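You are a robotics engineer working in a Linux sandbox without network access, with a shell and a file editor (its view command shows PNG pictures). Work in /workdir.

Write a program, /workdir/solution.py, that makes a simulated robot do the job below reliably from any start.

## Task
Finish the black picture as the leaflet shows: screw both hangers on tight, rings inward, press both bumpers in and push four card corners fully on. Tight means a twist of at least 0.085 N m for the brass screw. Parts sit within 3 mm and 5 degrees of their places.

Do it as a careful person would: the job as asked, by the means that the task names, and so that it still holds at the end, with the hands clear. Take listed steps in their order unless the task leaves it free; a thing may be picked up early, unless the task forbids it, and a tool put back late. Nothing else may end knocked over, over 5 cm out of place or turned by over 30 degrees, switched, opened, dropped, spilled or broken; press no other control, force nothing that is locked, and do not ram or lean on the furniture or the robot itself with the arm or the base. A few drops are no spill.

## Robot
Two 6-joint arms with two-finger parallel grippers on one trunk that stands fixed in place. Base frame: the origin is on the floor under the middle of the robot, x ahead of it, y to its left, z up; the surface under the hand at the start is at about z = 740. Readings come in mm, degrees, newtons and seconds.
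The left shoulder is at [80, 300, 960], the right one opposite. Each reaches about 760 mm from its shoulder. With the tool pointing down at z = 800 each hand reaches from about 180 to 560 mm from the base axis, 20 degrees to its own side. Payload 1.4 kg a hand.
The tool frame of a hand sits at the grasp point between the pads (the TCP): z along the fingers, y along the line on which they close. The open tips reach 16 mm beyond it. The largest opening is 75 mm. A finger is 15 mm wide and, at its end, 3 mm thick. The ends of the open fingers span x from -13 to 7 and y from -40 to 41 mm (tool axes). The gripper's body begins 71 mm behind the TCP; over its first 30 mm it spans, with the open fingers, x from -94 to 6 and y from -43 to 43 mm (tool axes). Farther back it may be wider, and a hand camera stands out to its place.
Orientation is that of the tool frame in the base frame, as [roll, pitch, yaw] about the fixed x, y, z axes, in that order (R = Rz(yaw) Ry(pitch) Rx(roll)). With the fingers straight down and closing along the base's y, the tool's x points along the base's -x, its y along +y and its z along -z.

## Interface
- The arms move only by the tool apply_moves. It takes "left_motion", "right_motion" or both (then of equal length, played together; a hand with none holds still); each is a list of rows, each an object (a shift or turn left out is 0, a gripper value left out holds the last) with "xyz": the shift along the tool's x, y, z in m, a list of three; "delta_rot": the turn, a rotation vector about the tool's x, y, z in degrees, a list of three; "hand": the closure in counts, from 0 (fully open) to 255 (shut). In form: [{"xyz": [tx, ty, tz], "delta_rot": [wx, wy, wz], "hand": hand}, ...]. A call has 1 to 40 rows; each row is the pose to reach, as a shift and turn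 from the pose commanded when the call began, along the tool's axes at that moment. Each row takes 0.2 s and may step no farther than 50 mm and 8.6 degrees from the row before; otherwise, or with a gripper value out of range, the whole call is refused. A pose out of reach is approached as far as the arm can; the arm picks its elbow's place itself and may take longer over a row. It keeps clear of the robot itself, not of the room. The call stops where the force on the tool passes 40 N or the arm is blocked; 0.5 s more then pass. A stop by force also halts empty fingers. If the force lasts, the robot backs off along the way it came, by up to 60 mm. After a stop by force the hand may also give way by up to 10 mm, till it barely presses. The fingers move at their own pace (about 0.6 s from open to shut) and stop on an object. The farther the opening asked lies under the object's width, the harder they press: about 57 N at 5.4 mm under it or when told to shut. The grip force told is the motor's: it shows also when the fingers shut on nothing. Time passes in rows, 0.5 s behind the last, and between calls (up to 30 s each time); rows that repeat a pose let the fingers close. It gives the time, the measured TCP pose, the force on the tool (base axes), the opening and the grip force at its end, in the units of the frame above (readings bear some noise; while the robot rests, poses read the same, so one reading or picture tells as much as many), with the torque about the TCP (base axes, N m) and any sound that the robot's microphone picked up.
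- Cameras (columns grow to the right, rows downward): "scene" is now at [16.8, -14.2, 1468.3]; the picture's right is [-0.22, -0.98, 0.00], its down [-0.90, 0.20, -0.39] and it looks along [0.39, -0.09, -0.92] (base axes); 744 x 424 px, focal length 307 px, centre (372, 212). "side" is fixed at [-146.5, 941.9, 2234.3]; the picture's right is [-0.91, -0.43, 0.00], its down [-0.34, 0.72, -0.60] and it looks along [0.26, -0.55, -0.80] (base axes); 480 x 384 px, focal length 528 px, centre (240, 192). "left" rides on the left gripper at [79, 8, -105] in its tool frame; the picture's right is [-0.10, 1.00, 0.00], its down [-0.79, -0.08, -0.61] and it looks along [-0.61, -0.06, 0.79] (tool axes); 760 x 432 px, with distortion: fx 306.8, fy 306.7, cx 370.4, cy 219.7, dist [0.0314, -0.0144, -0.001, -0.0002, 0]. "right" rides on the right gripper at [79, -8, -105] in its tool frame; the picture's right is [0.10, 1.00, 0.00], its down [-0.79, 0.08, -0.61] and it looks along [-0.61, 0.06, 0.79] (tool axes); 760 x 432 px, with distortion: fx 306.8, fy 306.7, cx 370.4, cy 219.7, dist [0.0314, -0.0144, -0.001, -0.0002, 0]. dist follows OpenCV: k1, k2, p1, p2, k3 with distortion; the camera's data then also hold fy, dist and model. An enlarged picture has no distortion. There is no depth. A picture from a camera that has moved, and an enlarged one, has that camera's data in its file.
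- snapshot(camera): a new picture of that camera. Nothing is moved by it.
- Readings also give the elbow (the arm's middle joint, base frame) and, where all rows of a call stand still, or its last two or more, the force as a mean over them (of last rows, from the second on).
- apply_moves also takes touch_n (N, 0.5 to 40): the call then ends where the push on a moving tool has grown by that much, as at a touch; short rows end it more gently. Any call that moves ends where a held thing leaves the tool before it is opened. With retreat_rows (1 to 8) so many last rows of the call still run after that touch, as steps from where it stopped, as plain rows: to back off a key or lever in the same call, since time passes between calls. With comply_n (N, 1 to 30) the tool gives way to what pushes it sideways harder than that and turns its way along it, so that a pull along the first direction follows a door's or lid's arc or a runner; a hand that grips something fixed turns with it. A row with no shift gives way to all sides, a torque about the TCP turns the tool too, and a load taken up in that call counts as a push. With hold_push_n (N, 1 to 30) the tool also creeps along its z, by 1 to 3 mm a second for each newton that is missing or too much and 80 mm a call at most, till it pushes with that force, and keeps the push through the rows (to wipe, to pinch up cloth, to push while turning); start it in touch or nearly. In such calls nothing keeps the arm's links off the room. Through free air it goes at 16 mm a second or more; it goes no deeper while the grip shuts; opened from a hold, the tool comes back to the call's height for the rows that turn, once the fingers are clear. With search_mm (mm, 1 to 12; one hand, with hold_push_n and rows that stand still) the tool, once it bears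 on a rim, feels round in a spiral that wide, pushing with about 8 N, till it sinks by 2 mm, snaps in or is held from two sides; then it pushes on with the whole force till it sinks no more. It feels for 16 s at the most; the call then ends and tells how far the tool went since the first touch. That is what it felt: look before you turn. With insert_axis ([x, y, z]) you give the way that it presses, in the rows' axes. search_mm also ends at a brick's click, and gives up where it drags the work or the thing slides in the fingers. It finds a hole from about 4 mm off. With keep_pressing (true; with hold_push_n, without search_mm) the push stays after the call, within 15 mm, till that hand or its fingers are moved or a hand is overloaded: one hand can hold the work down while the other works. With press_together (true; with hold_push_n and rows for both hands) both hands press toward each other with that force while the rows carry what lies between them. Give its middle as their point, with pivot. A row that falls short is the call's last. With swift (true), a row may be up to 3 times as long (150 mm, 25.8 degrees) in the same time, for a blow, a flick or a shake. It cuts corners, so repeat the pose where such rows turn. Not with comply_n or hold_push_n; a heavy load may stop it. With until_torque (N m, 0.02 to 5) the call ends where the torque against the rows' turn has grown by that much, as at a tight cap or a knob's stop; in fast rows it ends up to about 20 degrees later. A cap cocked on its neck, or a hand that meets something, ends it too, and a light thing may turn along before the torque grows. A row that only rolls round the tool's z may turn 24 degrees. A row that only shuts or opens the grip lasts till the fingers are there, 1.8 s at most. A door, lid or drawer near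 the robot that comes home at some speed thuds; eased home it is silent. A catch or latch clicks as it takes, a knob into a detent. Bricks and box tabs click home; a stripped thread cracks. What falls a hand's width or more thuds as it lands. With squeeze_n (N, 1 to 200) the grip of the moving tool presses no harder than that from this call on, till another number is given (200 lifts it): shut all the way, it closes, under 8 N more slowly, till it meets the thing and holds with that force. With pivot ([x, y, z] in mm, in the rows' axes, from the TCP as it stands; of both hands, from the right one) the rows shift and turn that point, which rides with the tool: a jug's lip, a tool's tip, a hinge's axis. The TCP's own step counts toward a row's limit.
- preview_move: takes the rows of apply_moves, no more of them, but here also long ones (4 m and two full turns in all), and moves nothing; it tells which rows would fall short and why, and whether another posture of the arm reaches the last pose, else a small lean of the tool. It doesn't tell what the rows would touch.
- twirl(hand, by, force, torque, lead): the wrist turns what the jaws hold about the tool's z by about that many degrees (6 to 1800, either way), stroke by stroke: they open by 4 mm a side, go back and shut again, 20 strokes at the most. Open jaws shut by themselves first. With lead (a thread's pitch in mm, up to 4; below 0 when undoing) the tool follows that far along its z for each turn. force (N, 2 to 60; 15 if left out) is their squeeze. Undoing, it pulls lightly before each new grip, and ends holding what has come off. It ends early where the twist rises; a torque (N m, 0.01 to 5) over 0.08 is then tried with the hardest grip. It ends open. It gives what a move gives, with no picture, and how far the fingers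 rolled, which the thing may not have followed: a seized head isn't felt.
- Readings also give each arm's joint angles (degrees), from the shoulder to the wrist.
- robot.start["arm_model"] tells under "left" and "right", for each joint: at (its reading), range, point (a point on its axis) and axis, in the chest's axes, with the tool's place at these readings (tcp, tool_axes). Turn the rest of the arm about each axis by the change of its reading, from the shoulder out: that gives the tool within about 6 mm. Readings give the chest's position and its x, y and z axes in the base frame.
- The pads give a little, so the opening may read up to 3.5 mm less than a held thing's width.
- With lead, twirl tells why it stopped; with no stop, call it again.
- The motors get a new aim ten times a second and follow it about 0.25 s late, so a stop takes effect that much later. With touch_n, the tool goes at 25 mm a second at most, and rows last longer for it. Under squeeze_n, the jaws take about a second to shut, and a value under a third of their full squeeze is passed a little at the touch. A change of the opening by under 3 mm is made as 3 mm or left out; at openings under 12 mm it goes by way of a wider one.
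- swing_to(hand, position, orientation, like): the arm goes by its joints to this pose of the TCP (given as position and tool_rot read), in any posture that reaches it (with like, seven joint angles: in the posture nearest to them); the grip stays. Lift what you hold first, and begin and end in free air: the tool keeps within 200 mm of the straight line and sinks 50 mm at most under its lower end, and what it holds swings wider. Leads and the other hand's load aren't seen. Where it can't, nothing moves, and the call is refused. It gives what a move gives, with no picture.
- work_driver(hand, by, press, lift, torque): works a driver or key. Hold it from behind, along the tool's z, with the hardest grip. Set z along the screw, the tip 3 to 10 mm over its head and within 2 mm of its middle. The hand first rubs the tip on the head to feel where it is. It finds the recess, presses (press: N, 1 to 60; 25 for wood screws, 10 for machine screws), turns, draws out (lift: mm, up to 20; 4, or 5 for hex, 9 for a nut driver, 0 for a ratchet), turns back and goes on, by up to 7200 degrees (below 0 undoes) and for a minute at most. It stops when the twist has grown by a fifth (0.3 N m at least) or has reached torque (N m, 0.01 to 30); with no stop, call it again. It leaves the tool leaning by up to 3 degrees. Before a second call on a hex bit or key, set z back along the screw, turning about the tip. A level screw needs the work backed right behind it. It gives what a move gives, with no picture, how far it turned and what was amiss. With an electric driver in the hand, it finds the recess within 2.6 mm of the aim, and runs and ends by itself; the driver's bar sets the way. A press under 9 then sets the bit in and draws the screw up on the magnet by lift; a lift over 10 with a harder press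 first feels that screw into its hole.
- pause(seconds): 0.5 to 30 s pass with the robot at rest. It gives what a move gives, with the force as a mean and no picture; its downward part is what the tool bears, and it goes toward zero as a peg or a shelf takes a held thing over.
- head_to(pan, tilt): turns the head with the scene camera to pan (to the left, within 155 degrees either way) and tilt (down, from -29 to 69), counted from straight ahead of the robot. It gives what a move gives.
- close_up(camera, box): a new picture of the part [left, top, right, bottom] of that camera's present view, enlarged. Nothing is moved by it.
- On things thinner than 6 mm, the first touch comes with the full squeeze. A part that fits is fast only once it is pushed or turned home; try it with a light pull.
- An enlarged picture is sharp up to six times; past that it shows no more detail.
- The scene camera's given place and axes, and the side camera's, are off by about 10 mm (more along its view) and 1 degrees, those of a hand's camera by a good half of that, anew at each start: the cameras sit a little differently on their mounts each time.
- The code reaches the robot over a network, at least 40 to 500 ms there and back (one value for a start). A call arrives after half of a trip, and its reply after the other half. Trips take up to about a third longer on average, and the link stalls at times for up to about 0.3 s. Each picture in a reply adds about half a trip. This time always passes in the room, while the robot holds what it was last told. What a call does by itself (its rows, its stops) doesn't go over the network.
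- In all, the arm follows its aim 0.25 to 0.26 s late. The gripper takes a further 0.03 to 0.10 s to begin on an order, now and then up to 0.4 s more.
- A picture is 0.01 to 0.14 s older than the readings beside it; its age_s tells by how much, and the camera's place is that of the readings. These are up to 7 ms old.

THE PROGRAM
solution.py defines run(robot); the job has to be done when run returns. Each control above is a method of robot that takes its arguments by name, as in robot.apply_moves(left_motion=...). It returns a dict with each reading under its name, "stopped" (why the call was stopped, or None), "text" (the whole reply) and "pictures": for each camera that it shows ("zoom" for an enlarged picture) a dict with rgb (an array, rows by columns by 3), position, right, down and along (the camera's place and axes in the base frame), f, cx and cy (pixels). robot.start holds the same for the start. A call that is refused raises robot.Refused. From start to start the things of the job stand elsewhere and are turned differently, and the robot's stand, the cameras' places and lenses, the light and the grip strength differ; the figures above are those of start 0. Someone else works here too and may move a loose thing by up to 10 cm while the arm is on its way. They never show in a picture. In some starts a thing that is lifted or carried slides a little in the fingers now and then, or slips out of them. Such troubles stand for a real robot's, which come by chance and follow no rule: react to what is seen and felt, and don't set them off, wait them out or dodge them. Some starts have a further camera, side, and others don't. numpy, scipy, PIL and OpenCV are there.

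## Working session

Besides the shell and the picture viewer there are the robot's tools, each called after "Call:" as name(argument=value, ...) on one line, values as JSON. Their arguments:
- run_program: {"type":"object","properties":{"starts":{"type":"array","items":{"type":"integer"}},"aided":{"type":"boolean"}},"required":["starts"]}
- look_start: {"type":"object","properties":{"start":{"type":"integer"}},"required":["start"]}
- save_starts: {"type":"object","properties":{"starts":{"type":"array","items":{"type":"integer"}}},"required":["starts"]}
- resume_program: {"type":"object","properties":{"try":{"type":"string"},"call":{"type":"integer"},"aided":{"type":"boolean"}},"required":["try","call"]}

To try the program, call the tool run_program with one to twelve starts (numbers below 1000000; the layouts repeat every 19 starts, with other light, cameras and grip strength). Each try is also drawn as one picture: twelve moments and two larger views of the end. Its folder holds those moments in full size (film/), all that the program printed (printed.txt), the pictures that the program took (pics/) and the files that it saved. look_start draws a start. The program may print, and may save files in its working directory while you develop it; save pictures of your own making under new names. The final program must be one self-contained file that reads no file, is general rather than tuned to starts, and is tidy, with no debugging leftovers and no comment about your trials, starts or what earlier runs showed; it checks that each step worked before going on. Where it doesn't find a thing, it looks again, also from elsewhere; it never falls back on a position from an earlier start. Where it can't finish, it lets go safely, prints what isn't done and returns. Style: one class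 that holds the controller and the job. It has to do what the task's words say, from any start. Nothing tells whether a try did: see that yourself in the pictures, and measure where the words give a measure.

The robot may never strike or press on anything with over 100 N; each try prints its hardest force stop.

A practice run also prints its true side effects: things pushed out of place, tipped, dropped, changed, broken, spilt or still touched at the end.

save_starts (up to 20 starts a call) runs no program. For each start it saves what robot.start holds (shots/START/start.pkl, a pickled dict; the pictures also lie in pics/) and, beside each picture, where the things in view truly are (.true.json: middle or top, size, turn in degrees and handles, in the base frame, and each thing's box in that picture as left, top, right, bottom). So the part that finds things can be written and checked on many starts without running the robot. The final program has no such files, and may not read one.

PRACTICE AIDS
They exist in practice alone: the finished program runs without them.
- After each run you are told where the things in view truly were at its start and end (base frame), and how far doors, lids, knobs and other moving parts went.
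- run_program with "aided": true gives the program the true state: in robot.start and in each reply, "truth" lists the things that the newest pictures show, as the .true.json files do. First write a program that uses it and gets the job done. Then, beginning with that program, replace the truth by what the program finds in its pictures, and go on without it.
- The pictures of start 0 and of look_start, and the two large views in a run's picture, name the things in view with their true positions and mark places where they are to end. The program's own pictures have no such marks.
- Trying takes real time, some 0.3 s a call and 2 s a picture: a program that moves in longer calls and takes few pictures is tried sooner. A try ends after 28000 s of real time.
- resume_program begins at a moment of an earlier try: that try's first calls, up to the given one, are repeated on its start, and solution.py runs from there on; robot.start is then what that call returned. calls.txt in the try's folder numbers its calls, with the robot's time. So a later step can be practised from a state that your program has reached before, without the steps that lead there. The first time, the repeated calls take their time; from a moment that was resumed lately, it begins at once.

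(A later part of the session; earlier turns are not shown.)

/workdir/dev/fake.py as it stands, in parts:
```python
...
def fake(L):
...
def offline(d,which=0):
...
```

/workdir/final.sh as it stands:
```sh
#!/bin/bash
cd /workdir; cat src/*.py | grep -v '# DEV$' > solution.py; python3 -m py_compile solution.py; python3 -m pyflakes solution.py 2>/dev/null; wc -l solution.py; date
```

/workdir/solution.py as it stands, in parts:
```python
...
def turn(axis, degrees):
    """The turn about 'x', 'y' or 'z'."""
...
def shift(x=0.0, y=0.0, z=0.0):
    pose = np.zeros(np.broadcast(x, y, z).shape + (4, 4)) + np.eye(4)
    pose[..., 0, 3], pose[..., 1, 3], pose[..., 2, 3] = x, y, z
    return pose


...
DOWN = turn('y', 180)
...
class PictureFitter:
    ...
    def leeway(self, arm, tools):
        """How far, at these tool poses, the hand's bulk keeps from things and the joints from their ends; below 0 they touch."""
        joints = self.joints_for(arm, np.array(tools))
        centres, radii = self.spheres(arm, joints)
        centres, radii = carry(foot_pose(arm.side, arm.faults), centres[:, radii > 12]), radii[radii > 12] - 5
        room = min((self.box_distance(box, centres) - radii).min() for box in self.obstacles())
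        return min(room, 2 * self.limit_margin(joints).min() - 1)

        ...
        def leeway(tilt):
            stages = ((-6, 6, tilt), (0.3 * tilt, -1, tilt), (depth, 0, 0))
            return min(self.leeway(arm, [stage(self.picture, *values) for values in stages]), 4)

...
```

```bash
cd /workdir && grep -v '# DEV$' src/j_driver.py; grep -v '# DEV$' src/f_survey.py
```

```text
    # ------------------------------------------------------------ the driver

    def driver_hold(self):
        """The arm, hold and tool pose with which the driver gets from its block to both screws."""
        driver, choices = self.driver, []
        heads = np.array([self.picture @ shift(*hole, z) for hole in SCREW_HOLES for z in (0, 15)])
        for arm in self.arms:
            at_work = self.hold_ease(arm, driver, heads, DRIVER.holds, ROUND)[0].min(0)
            for hold, ease in zip(DRIVER.holds, at_work):
                for tool in driver.pose @ DRIVER.alike @ inverse(hold.grip) if ease > 0 else ():
                    way = np.array([tool, tool @ shift(z=-55), shift(z=85) @ tool])
                    at_block = self.ease(arm, way, FULL_OPENING, ('driver',)).min()
                    choices.append((min(ease, at_block) + 0.1 * (ease + at_block), arm, hold, tool))
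        self.require(choices and max(choice[0] for choice in choices) > 0, 'no hold gets the driver to the screws')
        return max(choices, key=lambda choice: choice[0])

    def take_driver(self):
        """Draws the driver out of its block. Gives the arm that holds it."""
        if self.driver.pose is None and not self.find_driver(self.look()):
            self.driver.pose = None
            self.require(False, 'the driver is not found')
        driver = self.driver
        _, arm, hold, tool = self.driver_hold()
        self.approach(arm, tool @ shift(z=np.array([-90.0, -75, -60, -52])), FULL_OPENING)
        doubt, seen = spread(6, 6, 3, 1, 1, 5), driver.pose
        for distance in (45, 0):
            view = self.look(arm)
            fit = align(view, DRIVER, seen, spread(5, 5, 3, 0.7, 0.7, 4), (10, 6, 3, 2))
            if fit.score < 0.5:
                self.lose(driver)
            seen, doubt = merge(seen, doubt, fit, view.pose[:3, 3])
            tool = self.tool_for(DRIVER, seen, hold.grip, tool)
            self.glide(arm, tool @ shift(z=-distance))
        self.settle(arm, tool, (0, 0, 0), 0.8, (1, 1, 1))
        self.set_jaws(arm, 0)
        self.send(arm, np.array([arm.aim] * 2))
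        arm.held, arm.hold, arm.grip = driver, hold, inverse(self.tool(arm)) @ seen
        self.require(self.holding(arm), 'the fingers missed the driver')
        arm.weight = 3.0
        del self.boxes['driver']
        for height in (10, 40, 85):
            self.push(arm, shift(z=height) @ tool, arm.grip[:3, 3], (0, 0, 0))
        return arm

    def stow_driver(self, arm):
        """Puts the driver back into the hole in its block. A touch on the block tells how far off the tip was seen."""
        home = self.driver.pose
        mouth = carry(home, BLOCK_HOLE.middle)
        self.approach(arm, shift(z=np.array([102.0, 94, 86])) @ home @ inverse(arm.grip))
        lookouts = self.find_tip(arm, BLOCK_HOLE, home)
        sight = lookouts[0].view.pose[:3, 3] - mouth if len(lookouts) == 1 else np.array([0, 0, 1.0])
        for step in np.vstack([np.zeros((2, 3)), circle(6, count=6)]):
            tool, tip = shift(*step) @ home @ inverse(arm.grip), arm.grip[:3, 3]
            self.glide(arm, shift(z=77) @ tool, shift(z=72) @ tool)
            self.settle(arm, shift(z=71) @ tool, tip, 1.2)
            for height in (50, 41):
                self.glide(arm, shift(z=height) @ tool, stride=4, learn=0)
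                *aside, over = carry(self.tool(arm), tip) - mouth - step
                if not -9 < over < -1.5:
                    break
            if over <= -9 and norm(aside) < 15:
                break
            arm.grip = inverse(self.tool(arm)) @ shift(*-sight * np.clip(over, -2, 4) / sight[2]) @ self.tool(arm) @ arm.grip
        else:
            self.glide(arm, shift(z=80) @ tool)
            self.require(False, "the hole in the driver's block is not found")
        self.glide(arm, shift(z=25) @ tool, shift(z=-1) @ tool, stride=10, learn=0)
        arm.held, arm.weight = None, 0.0
        self.push(arm, self.tool(arm), tip, (0, 0, 0))
        self.set_jaws(arm, FULL_OPENING)
        self.glide(arm, self.tool(arm) @ shift(z=-55), stride=16)
        self.set_box('driver', home, *DRIVER.room)

    def find_tip(self, arm, model, pose):
        """Corrects the driver's grip by where two cameras see its tip, against the round thing that it hangs over.

        Gives the cameras that stay on watch.
        """
        point, high = carry(pose, model.loops[0][0].mean(0)), self.tool(arm)
        doubt, sights, lookouts = spread(6, 6, 4), [], {}
        for looker in [None] + [self.other(arm)] * 3:
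            if looker and not (len(sights) < 2 and self.glide(arm, high) and self.watch(looker, high @ arm.grip, point, sights)):
                break
            lookout = Record(looker=looker, model=model, pose=pose, point=point, tool=self.tool(arm),
                             view=self.look_at(looker, point + (0, 0, 16), 32))
            self.glide(arm, shift(z=0.6 * (point - (high @ arm.grip)[:3, 3])[2]) @ high)
            before, doubt = doubt, self.check_tip(arm, [lookout], doubt, 14, 1)
            if doubt is not before:
                sights.append(unit(point - lookout.view.pose[:3, 3]))
                lookouts[looker is None] = lookout
        return list(lookouts.values())

    def check_tip(self, arm, lookouts, doubt, reach=4, lengthwise=10):
        """Turns the driver's grip till the tip is where the lookouts see it. Gives the doubt left about its place."""
        for lookout in lookouts:
            model, point, tool = lookout.model, lookout.point, self.tool(arm)
            view = self.look_at(lookout.looker, point + (0, 0, 16), 32)
            fit = self.refit(view, model, lookout.pose, 10, spread(3, 3, 3, 0.7, 0.7, 1))
            bits = shift(*carry(fit.pose @ inverse(lookout.pose), point) - point) @ np.array([lookout.tool, tool]) @ arm.grip
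            area, error = find_moved([lookout.view, view], [[carry(bit, piece) for piece in BIT.pieces] for bit in bits],
                                     [carry(fit.pose, piece) for piece in model.pieces], carry(bits[1], (0, 0, 12)), reach)
            sight = unit(point - view.pose[:3, 3])
            level = unit(np.cross(sight, (0, 0, 1)))
            across = np.array([level / 0.25, np.cross(sight, level) / lengthwise])
            if area > 25 and fit.score * fit.seen > 0.42:
                doubt = inverse(inverse(doubt) + across.T @ across)
                step, lever = doubt @ across.T @ across @ error, tool[:3, :3] @ arm.grip[:3, 3]
                arm.grip = inverse(tool) @ stepped(tool @ arm.grip, np.r_[step, np.degrees(np.cross(lever, step)) / (lever @ lever)])
        return doubt

    def watch(self, arm, bit, point, sights):
        """Takes the hand's camera to where it sees the point under the bit, across the earlier lines of sight."""
        self.set_box('bit', bit, (-30, -30, 0), (30, 30, 230))
        joints, cameras = self.viewpoints(arm, point, (230.0, 280.0, 330.0, 400.0), 22, ('bit',))
        lines = np.linspace(point, cameras[:, :3, 3], 12, axis=1)
        centres, radii = self.spheres(self.other(arm), self.other(arm).joints)
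        clear = (norm(lines[:, :, None] - centres) - radii).min((1, 2), initial=99) > 12
        ways = point - cameras[:, :3, 3]
        merit = (-norm(ways) / 500 - self.effort(arm, joints) / 400 + 0.3 * self.random.random(len(ways))
                 - 2 * ((unit(ways) @ np.reshape(sights or [(0, 0, 1)], (-1, 3)).T)**2).max(1))
        arrived = any(self.travel(arm, goal, FULL_OPENING) for goal in joints[clear][np.argsort(-merit[clear])[:3]])
        del self.boxes['bit']
        return arrived

    def set_bit(self, arm, screw):
        """Sets the bit into the screw's recess under a light push."""
        screw.pose = self.picture @ shift(*screw.seat[:2, 3], (inverse(self.picture) @ screw.pose)[2, 3])
        hold = Record(grip=arm.grip, opening=arm.opening, worth=1, graze=0)
        bit = self.hold_ease(arm, self.driver, [screw.pose @ shift(z=16)], [hold], ROUND)[1][0, 0] @ arm.grip
        for _ in range(2):
            self.approach(arm, shift(z=np.array([40.0, 32, 24])) @ bit @ inverse(arm.grip))
            lookouts, trim = self.find_tip(arm, SCREW_HEAD, screw.pose), np.zeros(2)
            self.require(lookouts, 'the screw and the bit are not seen')
            for rehearsals in [(1, 1 / 2), (1 / 2,), (1 / 2,)]:
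                for height, learn in [(5, learn) for learn in rehearsals] + [(-5.5, 0)]:
                    self.swoop(arm, shift(*trim) @ bit @ inverse(arm.grip), arm.grip[:3, 3], height, learn)
                    if learn < 1:
                        self.check_tip(arm, lookouts, spread(0.7, 0.7, 0.2))
                    miss = (self.tool(arm) @ arm.grip - bit)[:3, 3]
                if norm(miss[:2]) < 1.5:
                    return
                trim = np.clip(trim - 0.4 * miss[:2], -2, 2)
        self.require(False, 'the bit does not find the recess')

    def drive(self, arm, screw):
        """Presses the driver into the screw, which starts it, till its clutch clicks."""
        self.set_bit(arm, screw)
        self.park(self.other(arm))
        tool, tip, force, sunk = self.tool(arm), arm.grip[:3, 3], 5, np.zeros(3)
        if screw.setbacks < 3 and not self.looks_straight(screw.hanger, 4):
            self.withdraw(arm, tool)
            self.require(False, 'the hanger has turned')
        for _ in range(30):
            self.push(arm, shift(z=sunk[2] - 1) @ tool, tip, (0, 0, -force), hold=6)
            before, sunk = sunk, carry(self.tool(arm), tip) - carry(tool, tip)
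            screw.tight = 'click' in self.reply['text']
            if screw.tight or not self.holding(arm) or norm(sunk[:2]) > 6 or sunk[2] < -SCREW_TRAVEL - 6:
                break
            force = min(force + 2 * (force < 10 or before[2] - sunk[2] < 0.5), 17)
        screw.pose = self.picture @ screw.seat @ shift(z=-SCREW_TRAVEL) if screw.tight else screw.pose
        self.require(self.holding(arm), 'the driver has left the hand')
        self.withdraw(arm, shift(*sunk * (0.5, 0.5, 1)) @ tool)
        self.require(screw.tight, 'the driver did not click')

    def withdraw(self, arm, tool):
        """Takes the twist off the bit and lifts it out of the screw, seeing to it that the picture stays down."""
        tip = arm.grip[:3, 3]
        for untwist in (2, 5, 0, 8, -3, 12):
            slack = stepped(tool @ shift(*tip), (0, 0, 0, 0, 0, untwist)) @ shift(*-tip)
            self.push(arm, slack, tip, (0, 0, -0.5), hold=2)
            for height in (12, 19, 26):
                self.push(arm, shift(z=height) @ slack, tip, (0, 0, 0), 4)
                if not self.track_picture(5):
                    break
            else:
                return
        self.require(False, 'the bit sticks in the screw')

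    # ------------------------------------------------------------ the table

    def survey(self):
        """Finds the picture and the large things round it with the scene camera."""
        self.set_box('unknown', np.eye(4), (100, -1500, 0), (1500, 1500, TABLE_Z + 245))
        for arm in self.arms:
            self.park(arm)
        del self.boxes['unknown']
        for pan, tilt in ((-6, 60), (-6, 52), (15, 55), (-25, 55)):
            self.take_in(self.robot.head_to(pan=pan, tilt=tilt))
            self.scene_pose = None
            view = self.look()
            self.scene_pose = view.pose
            if self.find_picture(view) and self.find_furniture(view):
                return True
        return False

    def find_picture(self, view):
        """Finds the picture by its tape. It lies level at a known height, which corrects the camera's pose."""
        plan, places = plan_view(view, PICTURE_Z, (50, -700), (1000, 700), 4)
        score, pose = match_pattern(tints(blur(plan, 0.8))[1], places, PICTURE_PATTERN, range(0, 360, 4))
        if score < 0.7:
            return False
        pose = align(view, PICTURE, pose, spread(10, 10, 20, 2, 2, 4), (5, 3, 2)).pose
        near = self.look(None, carry(pose, 1.15 * PICTURE.points))
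        fit = align(near, PICTURE, pose, spread(5, 5, 10, 1, 1, 1), (6, 3, 2))
        fit.pose = align(near, TAPED_PICTURE, fit.pose, spread(5, 5, 10, 1, 1, 1), (3, 2, 2)).pose
        self.place_picture(fit.pose)
        self.scene_pose = view.pose = self.picture @ inverse(fit.pose) @ view.pose
        self.set_box('table', shift(z=TABLE_Z), (0, -1500, -60), (1500, 1500, 0))
        return fit.score > 0.6

    def place_picture(self, pose):
        """Notes where the picture is; what is on it has gone with it."""
        pose = shift(*pose[:2, 3], PICTURE_Z) @ turn('z', heading(pose))
        for part in self.parts:
            if part.pose is not None and self.box_distance(self.boxes['picture'], part.pose[:3, 3]) < 20:
                part.pose = pose @ inverse(self.picture) @ part.pose
        self.picture = pose
        self.set_box('picture', pose, (*-PICTURE_HALF, -PICTURE_THICKNESS), (*PICTURE_HALF, 0))
        self.set_box('cradle', pose, CRADLE.points.min(0), CRADLE.points.max(0))
        self.set_box('cradle across', pose, (-22, -114, -84), (22, 114, -10))

    def track_picture(self, reach):
        """Finds the picture again, within reach of where it was. Tells whether it is seen to lie level."""
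        view = self.mask_room(self.look(None, carry(self.picture, (1.1 + reach / 100) * PICTURE.points)))
        starts = [self.picture]
        if reach > 10:
            starts += [pose for _, pose in search(view, PICTURE, self.picture @ turn('z', np.arange(-40.0, 41, 2)), reach, 2.0)]
        else:
            self.mask_parts(view)
        fit = max((align(view, PICTURE, start, spread(4, 4, 0.02, 0.02, 0.02, 2), (10, 6, 3, 2)) for start in starts),
                  key=lambda fit: fit.score)
        tilt = norm(gap(align(view, PICTURE, fit.pose, spread(2, 2, 3, 2, 2, 1), (12, 8, 5, 3, 2)).pose, fit.pose)[3:5])
        level = fit.score > 0.5 and tilt < 1
        if level and fit.seen > 0.25:
            self.place_picture(fit.pose)
        return level

    @staticmethod
    def match(view, model, poses, reach, grain):
        """The best fit of a large upright thing near the poses."""
        fits = [align(view, model, pose, spread(8, 8, 2, 0.3, 0.3, 4), (4, 3, 2))
                for _, pose in search(view, model, poses, reach, grain, 3)]
        return max(fits, key=lambda fit: fit.score)

    def find_board(self, view, model, evidence, places):
        """The best fit of a board where the plan view speaks for it or, failing that, where its edges do."""
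        length, width, _ = model.points.max(0)
        _, pose = match_pattern(evidence, places, [(-length, length, width, 1)], heading(self.picture) + np.arange(-30, 31, 3))
        fits = []
        for reach in (0, 40, 150):
            turns = turn('z', np.arange(-reach // 6, reach // 6 + 1, 2.0))
            rough = self.match(view, model, pose @ turns, reach, 2.5).pose if reach else pose
            near = self.look(None, carry(rough, 1.15 * model.points))
            hide(near, [self.box_corners(SHELF)])
            fits += [align(near, model, start, spread(3, 3, 0.5, 0.2, 0.2, 1), (8, 6, 4, 2))
                     for start in shift(*brick((-7, 0, 7), (-7, 0, 7), (0,)).T) @ rough]
            fit = max(fits, key=lambda fit: fit.score * (1 + fit.seen))
            if fit.score > 0.55:
                break
        self.set_box(model.name, fit.pose, (-length - 1, -width - 1, TABLE_Z - BOARD_Z), (length + 1, width + 1, 0))
        return fit

    def find_furniture(self, view):
        """Finds the two boards, the driver in its block and the leaflet."""
        plan, places = plan_view(view, BOARD_Z, self.picture[:2, 3] - (330, 620), self.picture[:2, 3] + (330, 620), 4)
        along, across, _ = np.moveaxis(np.abs(carry(inverse(self.picture), places)), -1, 0)
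        red, yellow = tints(blur(plan, 0.8))
        beside = (across > 150) & (along < 180)
        table = beside & (red <= np.percentile(red[beside], 25))
        red, yellow = red - np.median(red[table]), yellow - np.median(yellow[table])
        wood = beside * np.clip(red / 0.15, 0, 1) * np.clip(yellow / 0.15, 0, 1) * (red < 0.7)
        grey = beside * np.clip(red / 0.08, 0, 1) * np.clip(-yellow / 0.08, 0, 1)
        fits = [self.find_board(view, PARTS_BOARD, wood, places), self.find_board(view, CORNER_BOARD, grey, places)]
        self.boards = [fit.pose for fit in fits]
        self.set_box('rack', self.boards[0], (-21, -94, 0), (9, 79, 6))
        self.set_box('fence', self.picture, (-600, -900, -200), (800, -590, 800))
        fit = self.match(view, LEAFLET, self.picture @ shift(240, 0, TABLE_Z - PICTURE_Z)
                         @ turn('z', np.arange(-24.0, 25, 2)), 130, 4.0)
        self.set_box('leaflet', fit.pose @ LEAFLET_LEAN, (-4, -220, 0), (60, 220, 308))
        return min(fit.score for fit in fits) > 0.45 and self.find_driver(view)

    def find_driver(self, view):
        red, yellow = tints(blur(view.image, 0.8))
        for patch in patches((red > 0.55) & (yellow > 0.7), 3, 100):
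            middle = on_level(view, patch.mean(0), BOARD_Z + 175)[0]
            if norm(middle[:2] - self.boards[0][:2, 3]) < 220:
                break
        else:
            return False
        pose = shift(*middle[:2], self.boards[0][2, 3] + 6) @ turn('z', heading(self.boards[0]))
        near = self.look(None, carry(pose, brick((-50, 50), (-70, 70), (0, 225))))
        self.driver = self.match(near, DRIVER, pose @ turn('z', np.arange(-40.0, 41, 5)), 40, 1.2)
        self.driver.name, self.driver.model = 'driver', DRIVER
        pose = shift(*self.driver.pose[:2, 3], self.boards[0][2, 3]) @ turn('z', heading(self.boards[0]))
        self.block = self.match(near, BLOCK, pose @ turn('z', np.arange(-15.0, 16, 3)), 25, 1.2)
        self.set_box('block', self.block.pose, BLOCK.points.min(0), BLOCK.points.max(0))
        self.set_box('driver', self.driver.pose, *DRIVER.room)
        return self.driver.score > 0.3
```

```bash
cd /workdir && ./final.sh && cp solution.py /tmp/solution_057.py && rm -rf /tmp/src_057 && cp -r src /tmp/src_057 && python3 - <<'E'
exec(open('dev/fake.py').read())
job,get=offline('056_start180',-1)
arm=job.arms[0];arm.opening=10
print(job.leeway(arm,[job.picture@shift(-110,-30,25)@DOWN]), job.leeway(arm,[job.picture@shift(-110,-30,25)@DOWN@turn('y',60)]*2))
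E
```

```text
2534 solution.py
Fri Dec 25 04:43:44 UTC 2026
56.81578494265216 -80.64136201157538
```

Call:
run_program(starts=[190,191,192,193,194,195,196,197,198,199,200,201])

```text
start 190: the program ran to its end; ended at 1397 s after 840 calls; force stops 0; side effects: none; picture: runs/057_start190/film.png
truly, at the start (base frame, mm): corner protector middle [275.0, 308.0, 754.0], turned 175.0 degrees; corner protector middle [267.0, 208.0, 754.0], turned 175.0 degrees; corner protector middle [382.0, 199.0, 754.0], turned 175.0 degrees; corner protector middle [391.0, 298.0, 754.0], turned 175.0 degrees; strap hanger middle [227.0, -336.0, 762.0], turned 23.0 degrees; strap hanger middle [274.0, -434.0, 762.0], turned 14.0 degrees; brass screw middle [311.0, -306.0, 759.0], turned 37.0 degrees; wall bumper middle [441.0, -325.0, 759.0], turned -62.0 degrees; brass screw middle [408.0, -333.0, 759.0], turned 83.0 degrees; wall bumper middle [249.0, -518.0, 748.0], turned -101.0 degrees; black picture frame middle [350.0, -66.0, 813.0], turned -90.0 degrees; corner board middle [329.0, 253.0, 745.0], turned -95.0 degrees; picture cradle middle [350.0, -66.0, 777.0], turned -90.0 degrees; electric cross screwdriver middle [430.0, -410.0, 910.0], turned -90.0 degrees; way bar (green end pushed in: it drives in; red: o middle [425.0, -410.0, 859.0], slid to 5.0 (shut -5.0, open 5.0); hanger board middle [345.0, -381.0, 748.0], turned -90.0 degrees
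truly, at the end (base frame, mm): corner protector middle [250.0, 11.0, 813.0], turned -90.0 degrees; corner protector middle [451.0, -142.0, 813.0], turned 90.0 degrees; corner protector middle [451.0, 10.0, 813.0], turned 180.0 degrees; corner protector middle [249.0, -141.0, 813.0], turned 0.0 degrees; strap hanger middle [385.0, -141.0, 835.0], turned 90.0 degrees; strap hanger middle [385.0, 10.0, 835.0], turned -90.0 degrees; brass screw middle [386.0, 19.0, 821.0], turned 38.0 degrees; wall bumper middle [240.0, -95.0, 826.0], turned -174.0 degrees; brass screw middle [385.0, -151.0, 821.0], turned -151.0 degrees; wall bumper middle [240.0, -35.0, 826.0], turned -143.0 degrees; electric cross screwdriver middle [431.0, -413.0, 910.0], turned -90.0 degrees; way bar (green end pushed in: it drives in; red: o middle [426.0, -412.0, 860.0], slid to 5.0 (shut -5.0, open 5.0); hanger board middle [345.0, -381.0, 748.0], turned -90.0 degrees; electric cross screwdriver shaft middle [430.0, -411.0, 806.0], turned to -4508.8 degrees (shut 0.0, open 360.0); corner board middle [329.0, 253.0, 745.0], turned -95.0 degrees; tool block middle [430.0, -411.0, 786.0], turned -90.0 degrees
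truly, parts that move: way bar (green end pushed in: it drives in; red: o slides from -5 (shut) to 5 (open) mm: 5 at the start, 5 to 5 on the way, 5 at the end; electric cross screwdriver shaft turns from 0 (shut) to 360 (open) degrees: -0 at the start, -4508.8 to -0 on the way, -4508.8 at the end
left bumper: the fingers do not get to the bumper
lower right corner: the corner has turned in the fingers
The picture is finished.

start 191: the program ran to its end; ended at 1264 s after 752 calls; force stops 0; side effects: none; picture: runs/057_start191/film.png
truly, at the start (base frame, mm): corner protector middle [418.0, 298.0, 754.0], turned 178.0 degrees; corner protector middle [415.0, 198.0, 754.0], turned 178.0 degrees; corner protector middle [531.0, 194.0, 754.0], turned 178.0 degrees; corner protector middle [534.0, 294.0, 754.0], turned 178.0 degrees; strap hanger middle [349.0, -331.0, 751.0], turned -7.0 degrees; strap hanger middle [432.0, -417.0, 762.0], turned -158.0 degrees; brass screw middle [555.0, -303.0, 759.0], turned 163.0 degrees; wall bumper middle [483.0, -404.0, 759.0], turned 84.0 degrees; brass screw middle [394.0, -350.0, 759.0], turned -105.0 degrees; wall bumper middle [590.0, -248.0, 748.0], turned -48.0 degrees; black picture frame middle [500.0, -66.0, 813.0], turned -90.0 degrees; electric cross screwdriver middle [572.0, -413.0, 910.0], turned -96.0 degrees; picture cradle middle [500.0, -66.0, 777.0], turned -90.0 degrees; hanger board middle [491.0, -375.0, 748.0], turned -96.0 degrees; corner board middle [475.0, 246.0, 745.0], turned -92.0 degrees; tool block middle [572.0, -414.0, 786.0], turned -96.0 degrees
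truly, at the end (base frame, mm): corner protector middle [385.0, 7.0, 813.0], turned 1.0 degrees; corner protector middle [589.0, -143.0, 813.0], turned 91.0 degrees; corner protector middle [587.0, 9.0, 813.0], turned -179.0 degrees; corner protector middle [387.0, -145.0, 813.0], turned 1.0 degrees; strap hanger middle [523.0, -143.0, 835.0], turned 90.0 degrees; strap hanger middle [520.0, 8.0, 835.0], turned -89.0 degrees; brass screw middle [521.0, 17.0, 821.0], turned -167.0 degrees; wall bumper middle [377.0, -39.0, 826.0], turned 176.0 degrees; brass screw middle [523.0, -153.0, 821.0], turned -72.0 degrees; wall bumper middle [377.0, -99.0, 826.0], turned -59.0 degrees; electric cross screwdriver middle [570.0, -416.0, 910.0], turned -96.0 degrees; hanger board middle [491.0, -375.0, 748.0], turned -96.0 degrees
truly, parts that move: way bar (green end pushed in: it drives in; red: o slides from -5 (shut) to 5 (open) mm: 5 at the start, 5 to 5 on the way, 5 at the end; electric cross screwdriver shaft turns from 0 (shut) to 360 (open) degrees: -0 at the start, -4510.8 to 0.1 on the way, -4510.7 at the end
The picture is finished.

start 192: the program ran to its end; ended at 1212 s after 762 calls; force stops 0; side effects: none; picture: runs/057_start192/film.png
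truly, at the start (base frame, mm): corner protector middle [499.0, 293.0, 754.0], turned -179.0 degrees; corner protector middle [500.0, 193.0, 754.0], turned -179.0 degrees; corner protector middle [616.0, 194.0, 754.0], turned -179.0 degrees; corner protector middle [615.0, 294.0, 754.0], turned -179.0 degrees; strap hanger middle [380.0, -379.0, 751.0], turned 19.0 degrees; strap hanger middle [447.0, -436.0, 762.0], turned -5.0 degrees; brass screw middle [570.0, -290.0, 759.0], turned -49.0 degrees; wall bumper middle [555.0, -379.0, 759.0], turned 170.0 degrees; brass screw middle [436.0, -372.0, 759.0], turned -175.0 degrees; electric cross screwdriver middle [615.0, -417.0, 910.0], turned -91.0 degrees; corner board middle [557.0, 243.0, 745.0], turned -89.0 degrees; way bar (green end pushed in: it drives in; red: o middle [610.0, -417.0, 859.0], slid to 5.0 (shut -5.0, open 5.0); hanger board middle [531.0, -387.0, 748.0], turned -91.0 degrees
truly, at the end (base frame, mm): corner protector middle [409.0, 9.0, 813.0], turned 0.0 degrees; corner protector middle [610.0, -144.0, 813.0], turned 90.0 degrees; corner protector middle [611.0, 8.0, 813.0], turned 180.0 degrees; corner protector middle [408.0, -143.0, 813.0], turned 90.0 degrees; strap hanger middle [544.0, -143.0, 835.0], turned 89.0 degrees; strap hanger middle [545.0, 8.0, 835.0], turned -90.0 degrees; brass screw middle [544.0, -153.0, 821.0], turned -34.0 degrees; wall bumper middle [400.0, -37.0, 826.0], turned 77.0 degrees; brass screw middle [545.0, 17.0, 821.0], turned -116.0 degrees; wall bumper middle [399.0, -97.0, 826.0], turned 147.0 degrees
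truly, parts that move: way bar (green end pushed in: it drives in; red: o slides from -5 (shut) to 5 (open) mm: 5 at the start, 5 to 5 on the way, 5 at the end; electric cross screwdriver shaft turns from 0 (shut) to 360 (open) degrees: -0 at the start, -4471.5 to -0 on the way, -4471.4 at the end
upper left corner: the corner does not go on
The picture is finished.

start 193: the program ran to its end; ended at 1494 s after 872 calls; force stops 0; side effects: none; picture: runs/057_start193/film.png
truly, at the start (base frame, mm): corner protector middle [481.0, 405.0, 754.0], turned -178.0 degrees; corner protector middle [485.0, 305.0, 754.0], turned -178.0 degrees; corner protector middle [601.0, 309.0, 754.0], turned -178.0 degrees; corner protector middle [597.0, 409.0, 754.0], turned -178.0 degrees; strap hanger middle [392.0, -227.0, 751.0], turned 1.0 degrees; strap hanger middle [486.0, -323.0, 762.0], turned 127.0 degrees; brass screw middle [455.0, -203.0, 759.0], turned 160.0 degrees; wall bumper middle [406.0, -262.0, 748.0], turned 10.0 degrees; brass screw middle [413.0, -301.0, 748.0], turned 65.0 degrees; wall bumper middle [441.0, -419.0, 748.0], turned -169.0 degrees; corner board middle [541.0, 357.0, 745.0], turned -88.0 degrees; electric cross screwdriver middle [630.0, -310.0, 910.0], turned -90.0 degrees; hanger board middle [545.0, -281.0, 748.0], turned -90.0 degrees
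truly, at the end (base frame, mm): corner protector middle [407.0, 108.0, 813.0], turned -90.0 degrees; corner protector middle [609.0, -45.0, 813.0], turned 180.0 degrees; corner protector middle [610.0, 107.0, 813.0], turned -90.0 degrees; corner protector middle [407.0, -44.0, 813.0], turned 90.0 degrees; strap hanger middle [543.0, -45.0, 835.0], turned 89.0 degrees; strap hanger middle [543.0, 106.0, 835.0], turned -91.0 degrees; brass screw middle [544.0, 116.0, 821.0], turned -41.0 degrees; wall bumper middle [398.0, 2.0, 826.0], turned 46.0 degrees; brass screw middle [543.0, -54.0, 821.0], turned 42.0 degrees; wall bumper middle [398.0, 62.0, 826.0], turned -86.0 degrees
truly, parts that move: electric cross screwdriver shaft turns from 0 (shut) to 360 (open) degrees: -0 at the start, -4493.8 to 0.1 on the way, -4493.8 at the end; way bar (green end pushed in: it drives in; red: o slides from -5 (shut) to 5 (open) mm: 5 at the start, 5 to 5 on the way, 5 at the end
left screw: the screw is not where it was
The picture is finished.

start 194: the program ran to its end; ended at 1107 s after 697 calls; force stops 0; side effects: none; picture: runs/057_start194/film.png
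truly, at the start (base frame, mm): corner protector middle [422.0, 248.0, 754.0], turned -179.0 degrees; corner protector middle [423.0, 148.0, 754.0], turned -179.0 degrees; corner protector middle [539.0, 150.0, 754.0], turned -179.0 degrees; corner protector middle [538.0, 250.0, 754.0], turned -179.0 degrees; strap hanger middle [439.0, -393.0, 762.0], turned -105.0 degrees; strap hanger middle [380.0, -404.0, 762.0], turned 88.0 degrees; brass screw middle [550.0, -339.0, 759.0], turned 167.0 degrees; wall bumper middle [355.0, -473.0, 748.0], turned 150.0 degrees; brass screw middle [524.0, -490.0, 759.0], turned 22.0 degrees; wall bumper middle [410.0, -551.0, 748.0], turned 135.0 degrees; black picture frame middle [500.0, -116.0, 813.0], turned -90.0 degrees; corner board middle [480.0, 199.0, 745.0], turned -89.0 degrees; picture cradle middle [500.0, -116.0, 777.0], turned -90.0 degrees; electric cross screwdriver middle [580.0, -460.0, 910.0], turned -90.0 degrees; hanger board middle [495.0, -431.0, 748.0], turned -90.0 degrees; tool block middle [580.0, -461.0, 786.0], turned -90.0 degrees
truly, at the end (base frame, mm): corner protector middle [372.0, -39.0, 813.0], turned 0.0 degrees; corner protector middle [574.0, -193.0, 813.0], turned 91.0 degrees; corner protector middle [574.0, -40.0, 813.0], turned 180.0 degrees; corner protector middle [372.0, -191.0, 813.0], turned 0.0 degrees; strap hanger middle [509.0, -41.0, 835.0], turned -90.0 degrees; strap hanger middle [508.0, -192.0, 835.0], turned 90.0 degrees; brass screw middle [508.0, -31.0, 821.0], turned -169.0 degrees; wall bumper middle [363.0, -85.0, 826.0], turned -177.0 degrees; brass screw middle [507.0, -201.0, 821.0], turned 15.0 degrees; wall bumper middle [363.0, -145.0, 826.0], turned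 -107.0 degrees; hanger board middle [495.0, -431.0, 748.0], turned -90.0 degrees; electric cross screwdriver middle [576.0, -462.0, 910.0], turned -90.0 degrees
truly, parts that move: way bar (green end pushed in: it drives in; red: o slides from -5 (shut) to 5 (open) mm: 5 at the start, 5 to 5 on the way, 5 at the end; electric cross screwdriver shaft turns from 0 (shut) to 360 (open) degrees: -0 at the start, -4501.4 to 0.2 on the way, -4501.4 at the end
right screw: the hanger is not where it was
The picture is finished.

start 195: the program ran to its end; ended at 1162 s after 753 calls; force stops 0; side effects: none; picture: runs/057_start195/film.png
truly, at the start (base frame, mm): corner protector middle [498.0, 294.0, 754.0], turned 177.0 degrees; corner protector middle [493.0, 195.0, 754.0], turned 177.0 degrees; corner protector middle [609.0, 189.0, 754.0], turned 177.0 degrees; corner protector middle [614.0, 289.0, 754.0], turned 177.0 degrees; strap hanger middle [385.0, -353.0, 751.0], turned 156.0 degrees; strap hanger middle [480.0, -432.0, 762.0], turned -90.0 degrees; brass screw middle [572.0, -299.0, 759.0], turned -37.0 degrees; wall bumper middle [445.0, -346.0, 759.0], turned -121.0 degrees; brass screw middle [498.0, -364.0, 759.0], turned -97.0 degrees; wall bumper middle [453.0, -477.0, 759.0], turned -49.0 degrees; corner board middle [554.0, 242.0, 745.0], turned -93.0 degrees; electric cross screwdriver middle [639.0, -426.0, 910.0], turned -90.0 degrees; hanger board middle [555.0, -397.0, 748.0], turned -90.0 degrees; way bar (green end pushed in: it drives in; red: o middle [635.0, -427.0, 859.0], slid to 5.0 (shut -5.0, open 5.0)
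truly, at the end (base frame, mm): corner protector middle [410.0, 12.0, 813.0], turned 1.0 degrees; corner protector middle [611.0, -141.0, 813.0], turned 180.0 degrees; corner protector middle [612.0, 11.0, 813.0], turned 180.0 degrees; corner protector middle [410.0, -140.0, 813.0], turned 90.0 degrees; strap hanger middle [546.0, -140.0, 835.0], turned 89.0 degrees; strap hanger middle [546.0, 11.0, 835.0], turned -90.0 degrees; brass screw middle [545.0, -150.0, 821.0], turned -25.0 degrees; wall bumper middle [401.0, -94.0, 826.0], turned -74.0 degrees; brass screw middle [546.0, 20.0, 821.0], turned -82.0 degrees; wall bumper middle [401.0, -34.0, 826.0], turned 42.0 degrees
truly, parts that move: way bar (green end pushed in: it drives in; red: o slides from -5 (shut) to 5 (open) mm: 5 at the start, 5 to 5 on the way, 5 at the end; electric cross screwdriver shaft turns from 0 (shut) to 360 (open) degrees: 0 at the start, -4576 to 0 on the way, -4576 at the end
The picture is finished.

start 196: the program ran to its end; ended at 1531 s after 823 calls; force stops 0; side effects: none; picture: runs/057_start196/film.png
truly, at the start (base frame, mm): corner protector middle [301.0, 246.0, 754.0], turned -179.0 degrees; corner protector middle [303.0, 146.0, 754.0], turned -179.0 degrees; corner protector middle [419.0, 149.0, 754.0], turned -179.0 degrees; corner protector middle [416.0, 249.0, 754.0], turned -179.0 degrees; strap hanger middle [254.0, -409.0, 762.0], turned 90.0 degrees; strap hanger middle [193.0, -391.0, 751.0], turned -180.0 degrees; brass screw middle [347.0, -548.0, 748.0], turned 61.0 degrees; wall bumper middle [202.0, -462.0, 748.0], turned -49.0 degrees; brass screw middle [368.0, -375.0, 759.0], turned 164.0 degrees; wall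 bumper middle [397.0, -343.0, 759.0], turned -171.0 degrees; electric cross screwdriver middle [430.0, -460.0, 910.0], turned -90.0 degrees; way bar (green end pushed in: it drives in; red: o middle [425.0, -460.0, 859.0], slid to 5.0 (shut -5.0, open 5.0); hanger board middle [345.0, -431.0, 748.0], turned -90.0 degrees; tool block middle [430.0, -461.0, 786.0], turned -90.0 degrees; corner board middle [360.0, 197.0, 745.0], turned -89.0 degrees; black picture frame middle [350.0, -116.0, 813.0], turned -90.0 degrees
truly, at the end (base frame, mm): corner protector middle [250.0, -40.0, 813.0], turned -90.0 degrees; corner protector middle [452.0, -192.0, 813.0], turned 90.0 degrees; corner protector middle [451.0, -40.0, 813.0], turned -180.0 degrees; corner protector middle [250.0, -192.0, 813.0], turned 90.0 degrees; strap hanger middle [386.0, -41.0, 835.0], turned -89.0 degrees; strap hanger middle [386.0, -192.0, 835.0], turned 90.0 degrees; brass screw middle [386.0, -201.0, 821.0], turned 178.0 degrees; wall bumper middle [241.0, -146.0, 826.0], turned 30.0 degrees; wall bumper middle [241.0, -86.0, 826.0], turned -122.0 degrees; electric cross screwdriver middle [428.0, -461.0, 910.0], turned -90.0 degrees; way bar (green end pushed in: it drives in; red: o middle [424.0, -461.0, 859.0], slid to 5.0 (shut -5.0, open 5.0); hanger board middle [345.0, -431.0, 748.0], turned -90.0 degrees; electric cross screwdriver shaft middle [430.0, -461.0, 806.0], turned to -4487.8 degrees (shut 0.0, open 360.0); tool block middle [430.0, -461.0, 786.0], turned -90.0 degrees; black picture frame middle [351.0, -116.0, 813.0], turned -90.0 degrees; corner board middle [360.0, 197.0, 745.0], turned -89.0 degrees
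truly, parts that move: way bar (green end pushed in: it drives in; red: o slides from -5 (shut) to 5 (open) mm: 5 at the start, 5 to 5 on the way, 5 at the end; electric cross screwdriver shaft turns from 0 (shut) to 360 (open) degrees: -0 at the start, -4487.9 to 0.1 on the way, -4487.8 at the end
right screw: no hanger is found
lower right corner: the corner is not where it was
The picture is finished.

start 197: the program ran to its end; ended at 1515 s after 727 calls; force stops 0; side effects: none; picture: runs/057_start197/film.png
truly, at the start (base frame, mm): corner protector middle [444.0, 352.0, 754.0], turned 171.0 degrees; corner protector middle [428.0, 254.0, 754.0], turned 171.0 degrees; corner protector middle [543.0, 236.0, 754.0], turned 171.0 degrees; corner protector middle [558.0, 334.0, 754.0], turned 171.0 degrees; strap hanger middle [518.0, -380.0, 762.0], turned -85.0 degrees; strap hanger middle [371.0, -273.0, 762.0], turned 164.0 degrees; brass screw middle [586.0, -251.0, 759.0], turned -40.0 degrees; wall bumper middle [369.0, -366.0, 759.0], turned 49.0 degrees; brass screw middle [451.0, -370.0, 759.0], turned -9.0 degrees; corner board middle [493.0, 294.0, 745.0], turned -99.0 degrees; electric cross screwdriver middle [580.0, -360.0, 910.0], turned -90.0 degrees; way bar (green end pushed in: it drives in; red: o middle [575.0, -360.0, 859.0], slid to 5.0 (shut -5.0, open 5.0); hanger board middle [495.0, -331.0, 748.0], turned -90.0 degrees; electric cross screwdriver shaft middle [580.0, -360.0, 806.0], turned to -0.0 degrees (shut 0.0, open 360.0); tool block middle [580.0, -361.0, 786.0], turned -90.0 degrees
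truly, at the end (base frame, mm): corner protector middle [399.0, 60.0, 813.0], turned 0.0 degrees; corner protector middle [601.0, -92.0, 813.0], turned -180.0 degrees; corner protector middle [601.0, 60.0, 813.0], turned -90.0 degrees; corner protector middle [400.0, -92.0, 813.0], turned 90.0 degrees; strap hanger middle [536.0, 59.0, 835.0], turned -88.0 degrees; strap hanger middle [535.0, -92.0, 835.0], turned 90.0 degrees; brass screw middle [535.0, -101.0, 821.0], turned -19.0 degrees; wall bumper middle [390.0, 14.0, 826.0], turned 107.0 degrees; brass screw middle [535.0, 69.0, 821.0], turned 26.0 degrees; wall bumper middle [390.0, -46.0, 826.0], turned -151.0 degrees
truly, parts that move: way bar (green end pushed in: it drives in; red: o slides from -5 (shut) to 5 (open) mm: 5 at the start, 5 to 5 on the way, 5 at the end; electric cross screwdriver shaft turns from 0 (shut) to 360 (open) degrees: -0 at the start, -4546.4 to -0 on the way, -4546.2 at the end
The picture is finished.

start 198: the program ran to its end; ended at 4683 s after 1416 calls; force stops 0; side effects: none; picture: runs/057_start198/film.png
truly, at the start (base frame, mm): corner protector middle [373.0, 185.0, 754.0], turned -175.0 degrees; corner protector middle [381.0, 86.0, 754.0], turned -175.0 degrees; corner protector middle [497.0, 95.0, 754.0], turned -175.0 degrees; corner protector middle [489.0, 195.0, 754.0], turned -175.0 degrees; strap hanger middle [407.0, -506.0, 762.0], turned -89.0 degrees; strap hanger middle [323.0, -533.0, 762.0], turned 88.0 degrees; brass screw middle [541.0, -400.0, 759.0], turned 52.0 degrees; wall bumper middle [469.0, -516.0, 759.0], turned -103.0 degrees; brass screw middle [302.0, -425.0, 748.0], turned 78.0 degrees;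 wall bumper middle [569.0, -406.0, 759.0], turned -101.0 degrees; electric cross screwdriver middle [530.0, -510.0, 910.0], turned -90.0 degrees; way bar (green end pushed in: it drives in; red: o middle [525.0, -510.0, 859.0], slid to 5.0 (shut -5.0, open 5.0); black picture frame middle [450.0, -166.0, 813.0], turned -90.0 degrees; hanger board middle [445.0, -481.0, 748.0], turned -90.0 degrees; corner board middle [435.0, 140.0, 745.0], turned -85.0 degrees; tool block middle [530.0, -511.0, 786.0], turned -90.0 degrees
truly, at the end (base frame, mm): corner protector middle [551.0, -243.0, 813.0], turned 90.0 degrees; corner protector middle [551.0, -91.0, 813.0], turned 180.0 degrees; corner protector middle [572.0, -91.0, 753.0], turned -115.0 degrees; corner protector middle [349.0, -91.0, 813.0], turned -90.0 degrees; strap hanger middle [484.0, -242.0, 835.0], turned 90.0 degrees; strap hanger middle [485.0, -92.0, 835.0], turned -90.0 degrees; brass screw middle [485.0, -82.0, 821.0], turned 90.0 degrees; wall bumper middle [340.0, -137.0, 826.0], turned 140.0 degrees; brass screw middle [485.0, -252.0, 821.0], turned -62.0 degrees; wall bumper middle [340.0, -197.0, 826.0], turned 112.0 degrees; electric cross screwdriver middle [527.0, -510.0, 910.0], turned -92.0 degrees; hanger board middle [445.0, -481.0, 748.0], turned -90.0 degrees; way bar (green end pushed in: it drives in; red: o middle [523.0, -510.0, 859.0], slid to 5.0 (shut -5.0, open 5.0)
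truly, parts that move: way bar (green end pushed in: it drives in; red: o slides from -5 (shut) to 5 (open) mm: 5 at the start, 5 to 5 on the way, 5 at the end; electric cross screwdriver shaft turns from 0 (shut) to 360 (open) degrees: -0 at the start, -4506.4 to 0.1 on the way, -4506.3 at the end
upper left corner: the corner does not go home
upper left corner: the corner has come off
lower right corner: the corner is not where it was
lower right corner: the corner is not where it was
lower right corner: the corner is not where it was
lower right corner: the corner is not where it was
lower right corner: no corner is found
lower right corner: no corner is found
lower right corner: no corner is found
lower right corner: no corner is found
lower right corner: the corner is not where it was
lower right corner: the corner is not where it was
lower right corner: the fingers missed the corner
lower right corner: the corner is not where it was
Not done: lower right corner

start 199: the program ran to its end; ended at 1416 s after 778 calls; force stops 0; side effects: none; picture: runs/057_start199/film.png
truly, at the start (base frame, mm): corner protector middle [458.0, 307.0, 754.0], turned 173.0 degrees; corner protector middle [446.0, 208.0, 754.0], turned 173.0 degrees; corner protector middle [561.0, 194.0, 754.0], turned 173.0 degrees; corner protector middle [573.0, 293.0, 754.0], turned 173.0 degrees; strap hanger middle [444.0, -359.0, 762.0], turned -37.0 degrees; strap hanger middle [427.0, -434.0, 762.0], turned -56.0 degrees; brass screw middle [596.0, -284.0, 759.0], turned 158.0 degrees; wall bumper middle [603.0, -333.0, 759.0], turned 106.0 degrees; wall bumper middle [387.0, -304.0, 759.0], turned -77.0 degrees; corner board middle [510.0, 251.0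, 745.0], turned -97.0 degrees; electric cross screwdriver middle [573.0, -418.0, 910.0], turned -91.0 degrees; way bar (green end pushed in: it drives in; red: o middle [568.0, -418.0, 859.0], slid to 5.0 (shut -5.0, open 5.0); hanger board middle [489.0, -388.0, 748.0], turned -91.0 degrees; electric cross screwdriver shaft middle [573.0, -419.0, 806.0], turned to -0.0 degrees (shut 0.0, open 360.0); tool block middle [573.0, -419.0, 786.0], turned -91.0 degrees
truly, at the end (base frame, mm): corner protector middle [390.0, 9.0, 813.0], turned 0.0 degrees; corner protector middle [593.0, -142.0, 813.0], turned 90.0 degrees; corner protector middle [592.0, 10.0, 813.0], turned -180.0 degrees; corner protector middle [391.0, -143.0, 813.0], turned 90.0 degrees; strap hanger middle [528.0, -141.0, 835.0], turned 89.0 degrees; strap hanger middle [526.0, 8.0, 835.0], turned -90.0 degrees; brass screw middle [527.0, -151.0, 821.0], turned -174.0 degrees; wall bumper middle [382.0, -97.0, 826.0], turned -42.0 degrees; brass screw middle [526.0, 19.0, 821.0], turned -144.0 degrees; wall bumper middle [382.0, -37.0, 826.0], turned -37.0 degrees; hanger board middle [489.0, -388.0, 748.0], turned -91.0 degrees; electric cross screwdriver middle [576.0, -422.0, 910.0], turned -90.0 degrees
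truly, parts that move: way bar (green end pushed in: it drives in; red: o slides from -5 (shut) to 5 (open) mm: 5 at the start, 5 to 5 on the way, 5 at the end; electric cross screwdriver shaft turns from 0 (shut) to 360 (open) degrees: -0 at the start, -4521.6 to -0 on the way, -4521.5 at the end
upper left corner: the corner does not go on
The picture is finished.

start 200: the program ran to its end; ended at 1217 s after 682 calls; force stops 0; side effects: none; picture: runs/057_start200/film.png
truly, at the start (base frame, mm): corner protector middle [353.0, 353.0, 754.0], turned 175.0 degrees; corner protector middle [344.0, 253.0, 754.0], turned 175.0 degrees; corner protector middle [459.0, 243.0, 754.0], turned 175.0 degrees; corner protector middle [468.0, 342.0, 754.0], turned 175.0 degrees; strap hanger middle [348.0, -303.0, 762.0], turned -173.0 degrees; strap hanger middle [249.0, -355.0, 751.0], turned -128.0 degrees; brass screw middle [520.0, -266.0, 759.0], turned -152.0 degrees; wall bumper middle [295.0, -361.0, 759.0], turned 157.0 degrees; brass screw middle [346.0, -351.0, 759.0], turned 68.0 degrees; wall bumper middle [311.0, -461.0, 748.0], turned -78.0 degrees; black picture frame middle [400.0, -16.0, 813.0], turned -90.0 degrees; electric cross screwdriver middle [486.0, -368.0, 910.0], turned -94.0 degrees; picture cradle middle [400.0, -16.0, 777.0], turned -90.0 degrees; way bar (green end pushed in: it drives in; red: o middle [481.0, -368.0, 859.0], slid to 5.0 (shut -5.0, open 5.0); electric cross screwdriver shaft middle [486.0, -369.0, 806.0], turned to -0.0 degrees (shut 0.0, open 360.0); hanger board middle [404.0, -333.0, 748.0], turned -94.0 degrees
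truly, at the end (base frame, mm): corner protector middle [300.0, 61.0, 813.0], turned -90.0 degrees; corner protector middle [501.0, -92.0, 813.0], turned 90.0 degrees; corner protector middle [502.0, 60.0, 813.0], turned 180.0 degrees; corner protector middle [299.0, -91.0, 813.0], turned 90.0 degrees; strap hanger middle [435.0, 60.0, 835.0], turned -91.0 degrees; strap hanger middle [435.0, -91.0, 835.0], turned 89.0 degrees; wall bumper middle [290.0, -45.0, 826.0], turned -117.0 degrees; wall bumper middle [290.0, 15.0, 826.0], turned -83.0 degrees; electric cross screwdriver middle [488.0, -372.0, 910.0], turned -94.0 degrees; way bar (green end pushed in: it drives in; red: o middle [482.0, -370.0, 860.0], slid to 5.0 (shut -5.0, open 5.0); hanger board middle [404.0, -333.0, 748.0], turned -94.0 degrees; corner board middle [406.0, 298.0, 745.0], turned -95.0 degrees; electric cross screwdriver shaft middle [486.0, -369.0, 806.0], turned to -4491.4 degrees (shut 0.0, open 360.0); tool block middle [485.0, -369.0, 786.0], turned -94.0 degrees
truly, parts that move: way bar (green end pushed in: it drives in; red: o slides from -5 (shut) to 5 (open) mm: 5 at the start, 5 to 5 on the way, 5 at the end; electric cross screwdriver shaft turns from 0 (shut) to 360 (open) degrees: -0 at the start, -4491.4 to 0.1 on the way, -4491.4 at the end
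The picture is finished.

start 201: the program ran to its end; ended at 1144 s after 697 calls; force stops 0; side effects: none; picture: runs/057_start201/film.png
truly, at the start (base frame, mm): corner protector middle [345.0, 296.0, 754.0], turned -177.0 degrees; corner protector middle [351.0, 197.0, 754.0], turned -177.0 degrees; corner protector middle [466.0, 203.0, 754.0], turned -177.0 degrees; corner protector middle [461.0, 303.0, 754.0], turned -177.0 degrees; strap hanger middle [246.0, -437.0, 751.0], turned 1.0 degrees; strap hanger middle [340.0, -392.0, 762.0], turned 107.0 degrees; brass screw middle [440.0, -496.0, 759.0], turned -157.0 degrees; wall bumper middle [283.0, -327.0, 759.0], turned 4.0 degrees; brass screw middle [274.0, -375.0, 759.0], turned 72.0 degrees; wall bumper middle [302.0, -278.0, 759.0], turned 47.0 degrees; electric cross screwdriver middle [476.0, -422.0, 910.0], turned -92.0 degrees; hanger board middle [393.0, -390.0, 748.0], turned -92.0 degrees; corner board middle [406.0, 250.0, 745.0], turned -87.0 degrees; tool block middle [477.0, -423.0, 786.0], turned -92.0 degrees; black picture frame middle [400.0, -66.0, 813.0], turned -90.0 degrees; picture cradle middle [400.0, -66.0, 777.0], turned -90.0 degrees
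truly, at the end (base frame, mm): corner protector middle [300.0, 11.0, 813.0], turned -90.0 degrees; corner protector middle [500.0, -142.0, 813.0], turned 90.0 degrees; corner protector middle [502.0, 9.0, 813.0], turned 180.0 degrees; corner protector middle [299.0, -141.0, 813.0], turned 0.0 degrees; strap hanger middle [434.0, -141.0, 835.0], turned 89.0 degrees; strap hanger middle [436.0, 9.0, 835.0], turned -92.0 degrees; brass screw middle [435.0, -151.0, 821.0], turned 156.0 degrees; wall bumper middle [290.0, -95.0, 826.0], turned 5.0 degrees; brass screw middle [436.0, 19.0, 821.0], turned 38.0 degrees; wall bumper middle [290.0, -35.0, 826.0], turned 66.0 degrees; electric cross screwdriver middle [474.0, -425.0, 910.0], turned -91.0 degrees; way bar (green end pushed in: it drives in; red: o middle [470.0, -424.0, 859.0], slid to 5.0 (shut -5.0, open 5.0); hanger board middle [393.0, -390.0, 748.0], turned -92.0 degrees; electric cross screwdriver shaft middle [476.0, -423.0, 806.0], turned to -4472.3 degrees (shut 0.0, open 360.0); tool block middle [476.0, -423.0, 786.0], turned -92.0 degrees; corner board middle [406.0, 250.0, 745.0], turned -87.0 degrees
truly, parts that move: way bar (green end pushed in: it drives in; red: o slides from -5 (shut) to 5 (open) mm: 5 at the start, 5 to 5 on the way, 5 at the end; electric cross screwdriver shaft turns from 0 (shut) to 360 (open) degrees: -0 at the start, -4472.4 to -0 on the way, -4472.3 at the end
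left screw: the hanger is not where it was
The picture is finished.
```

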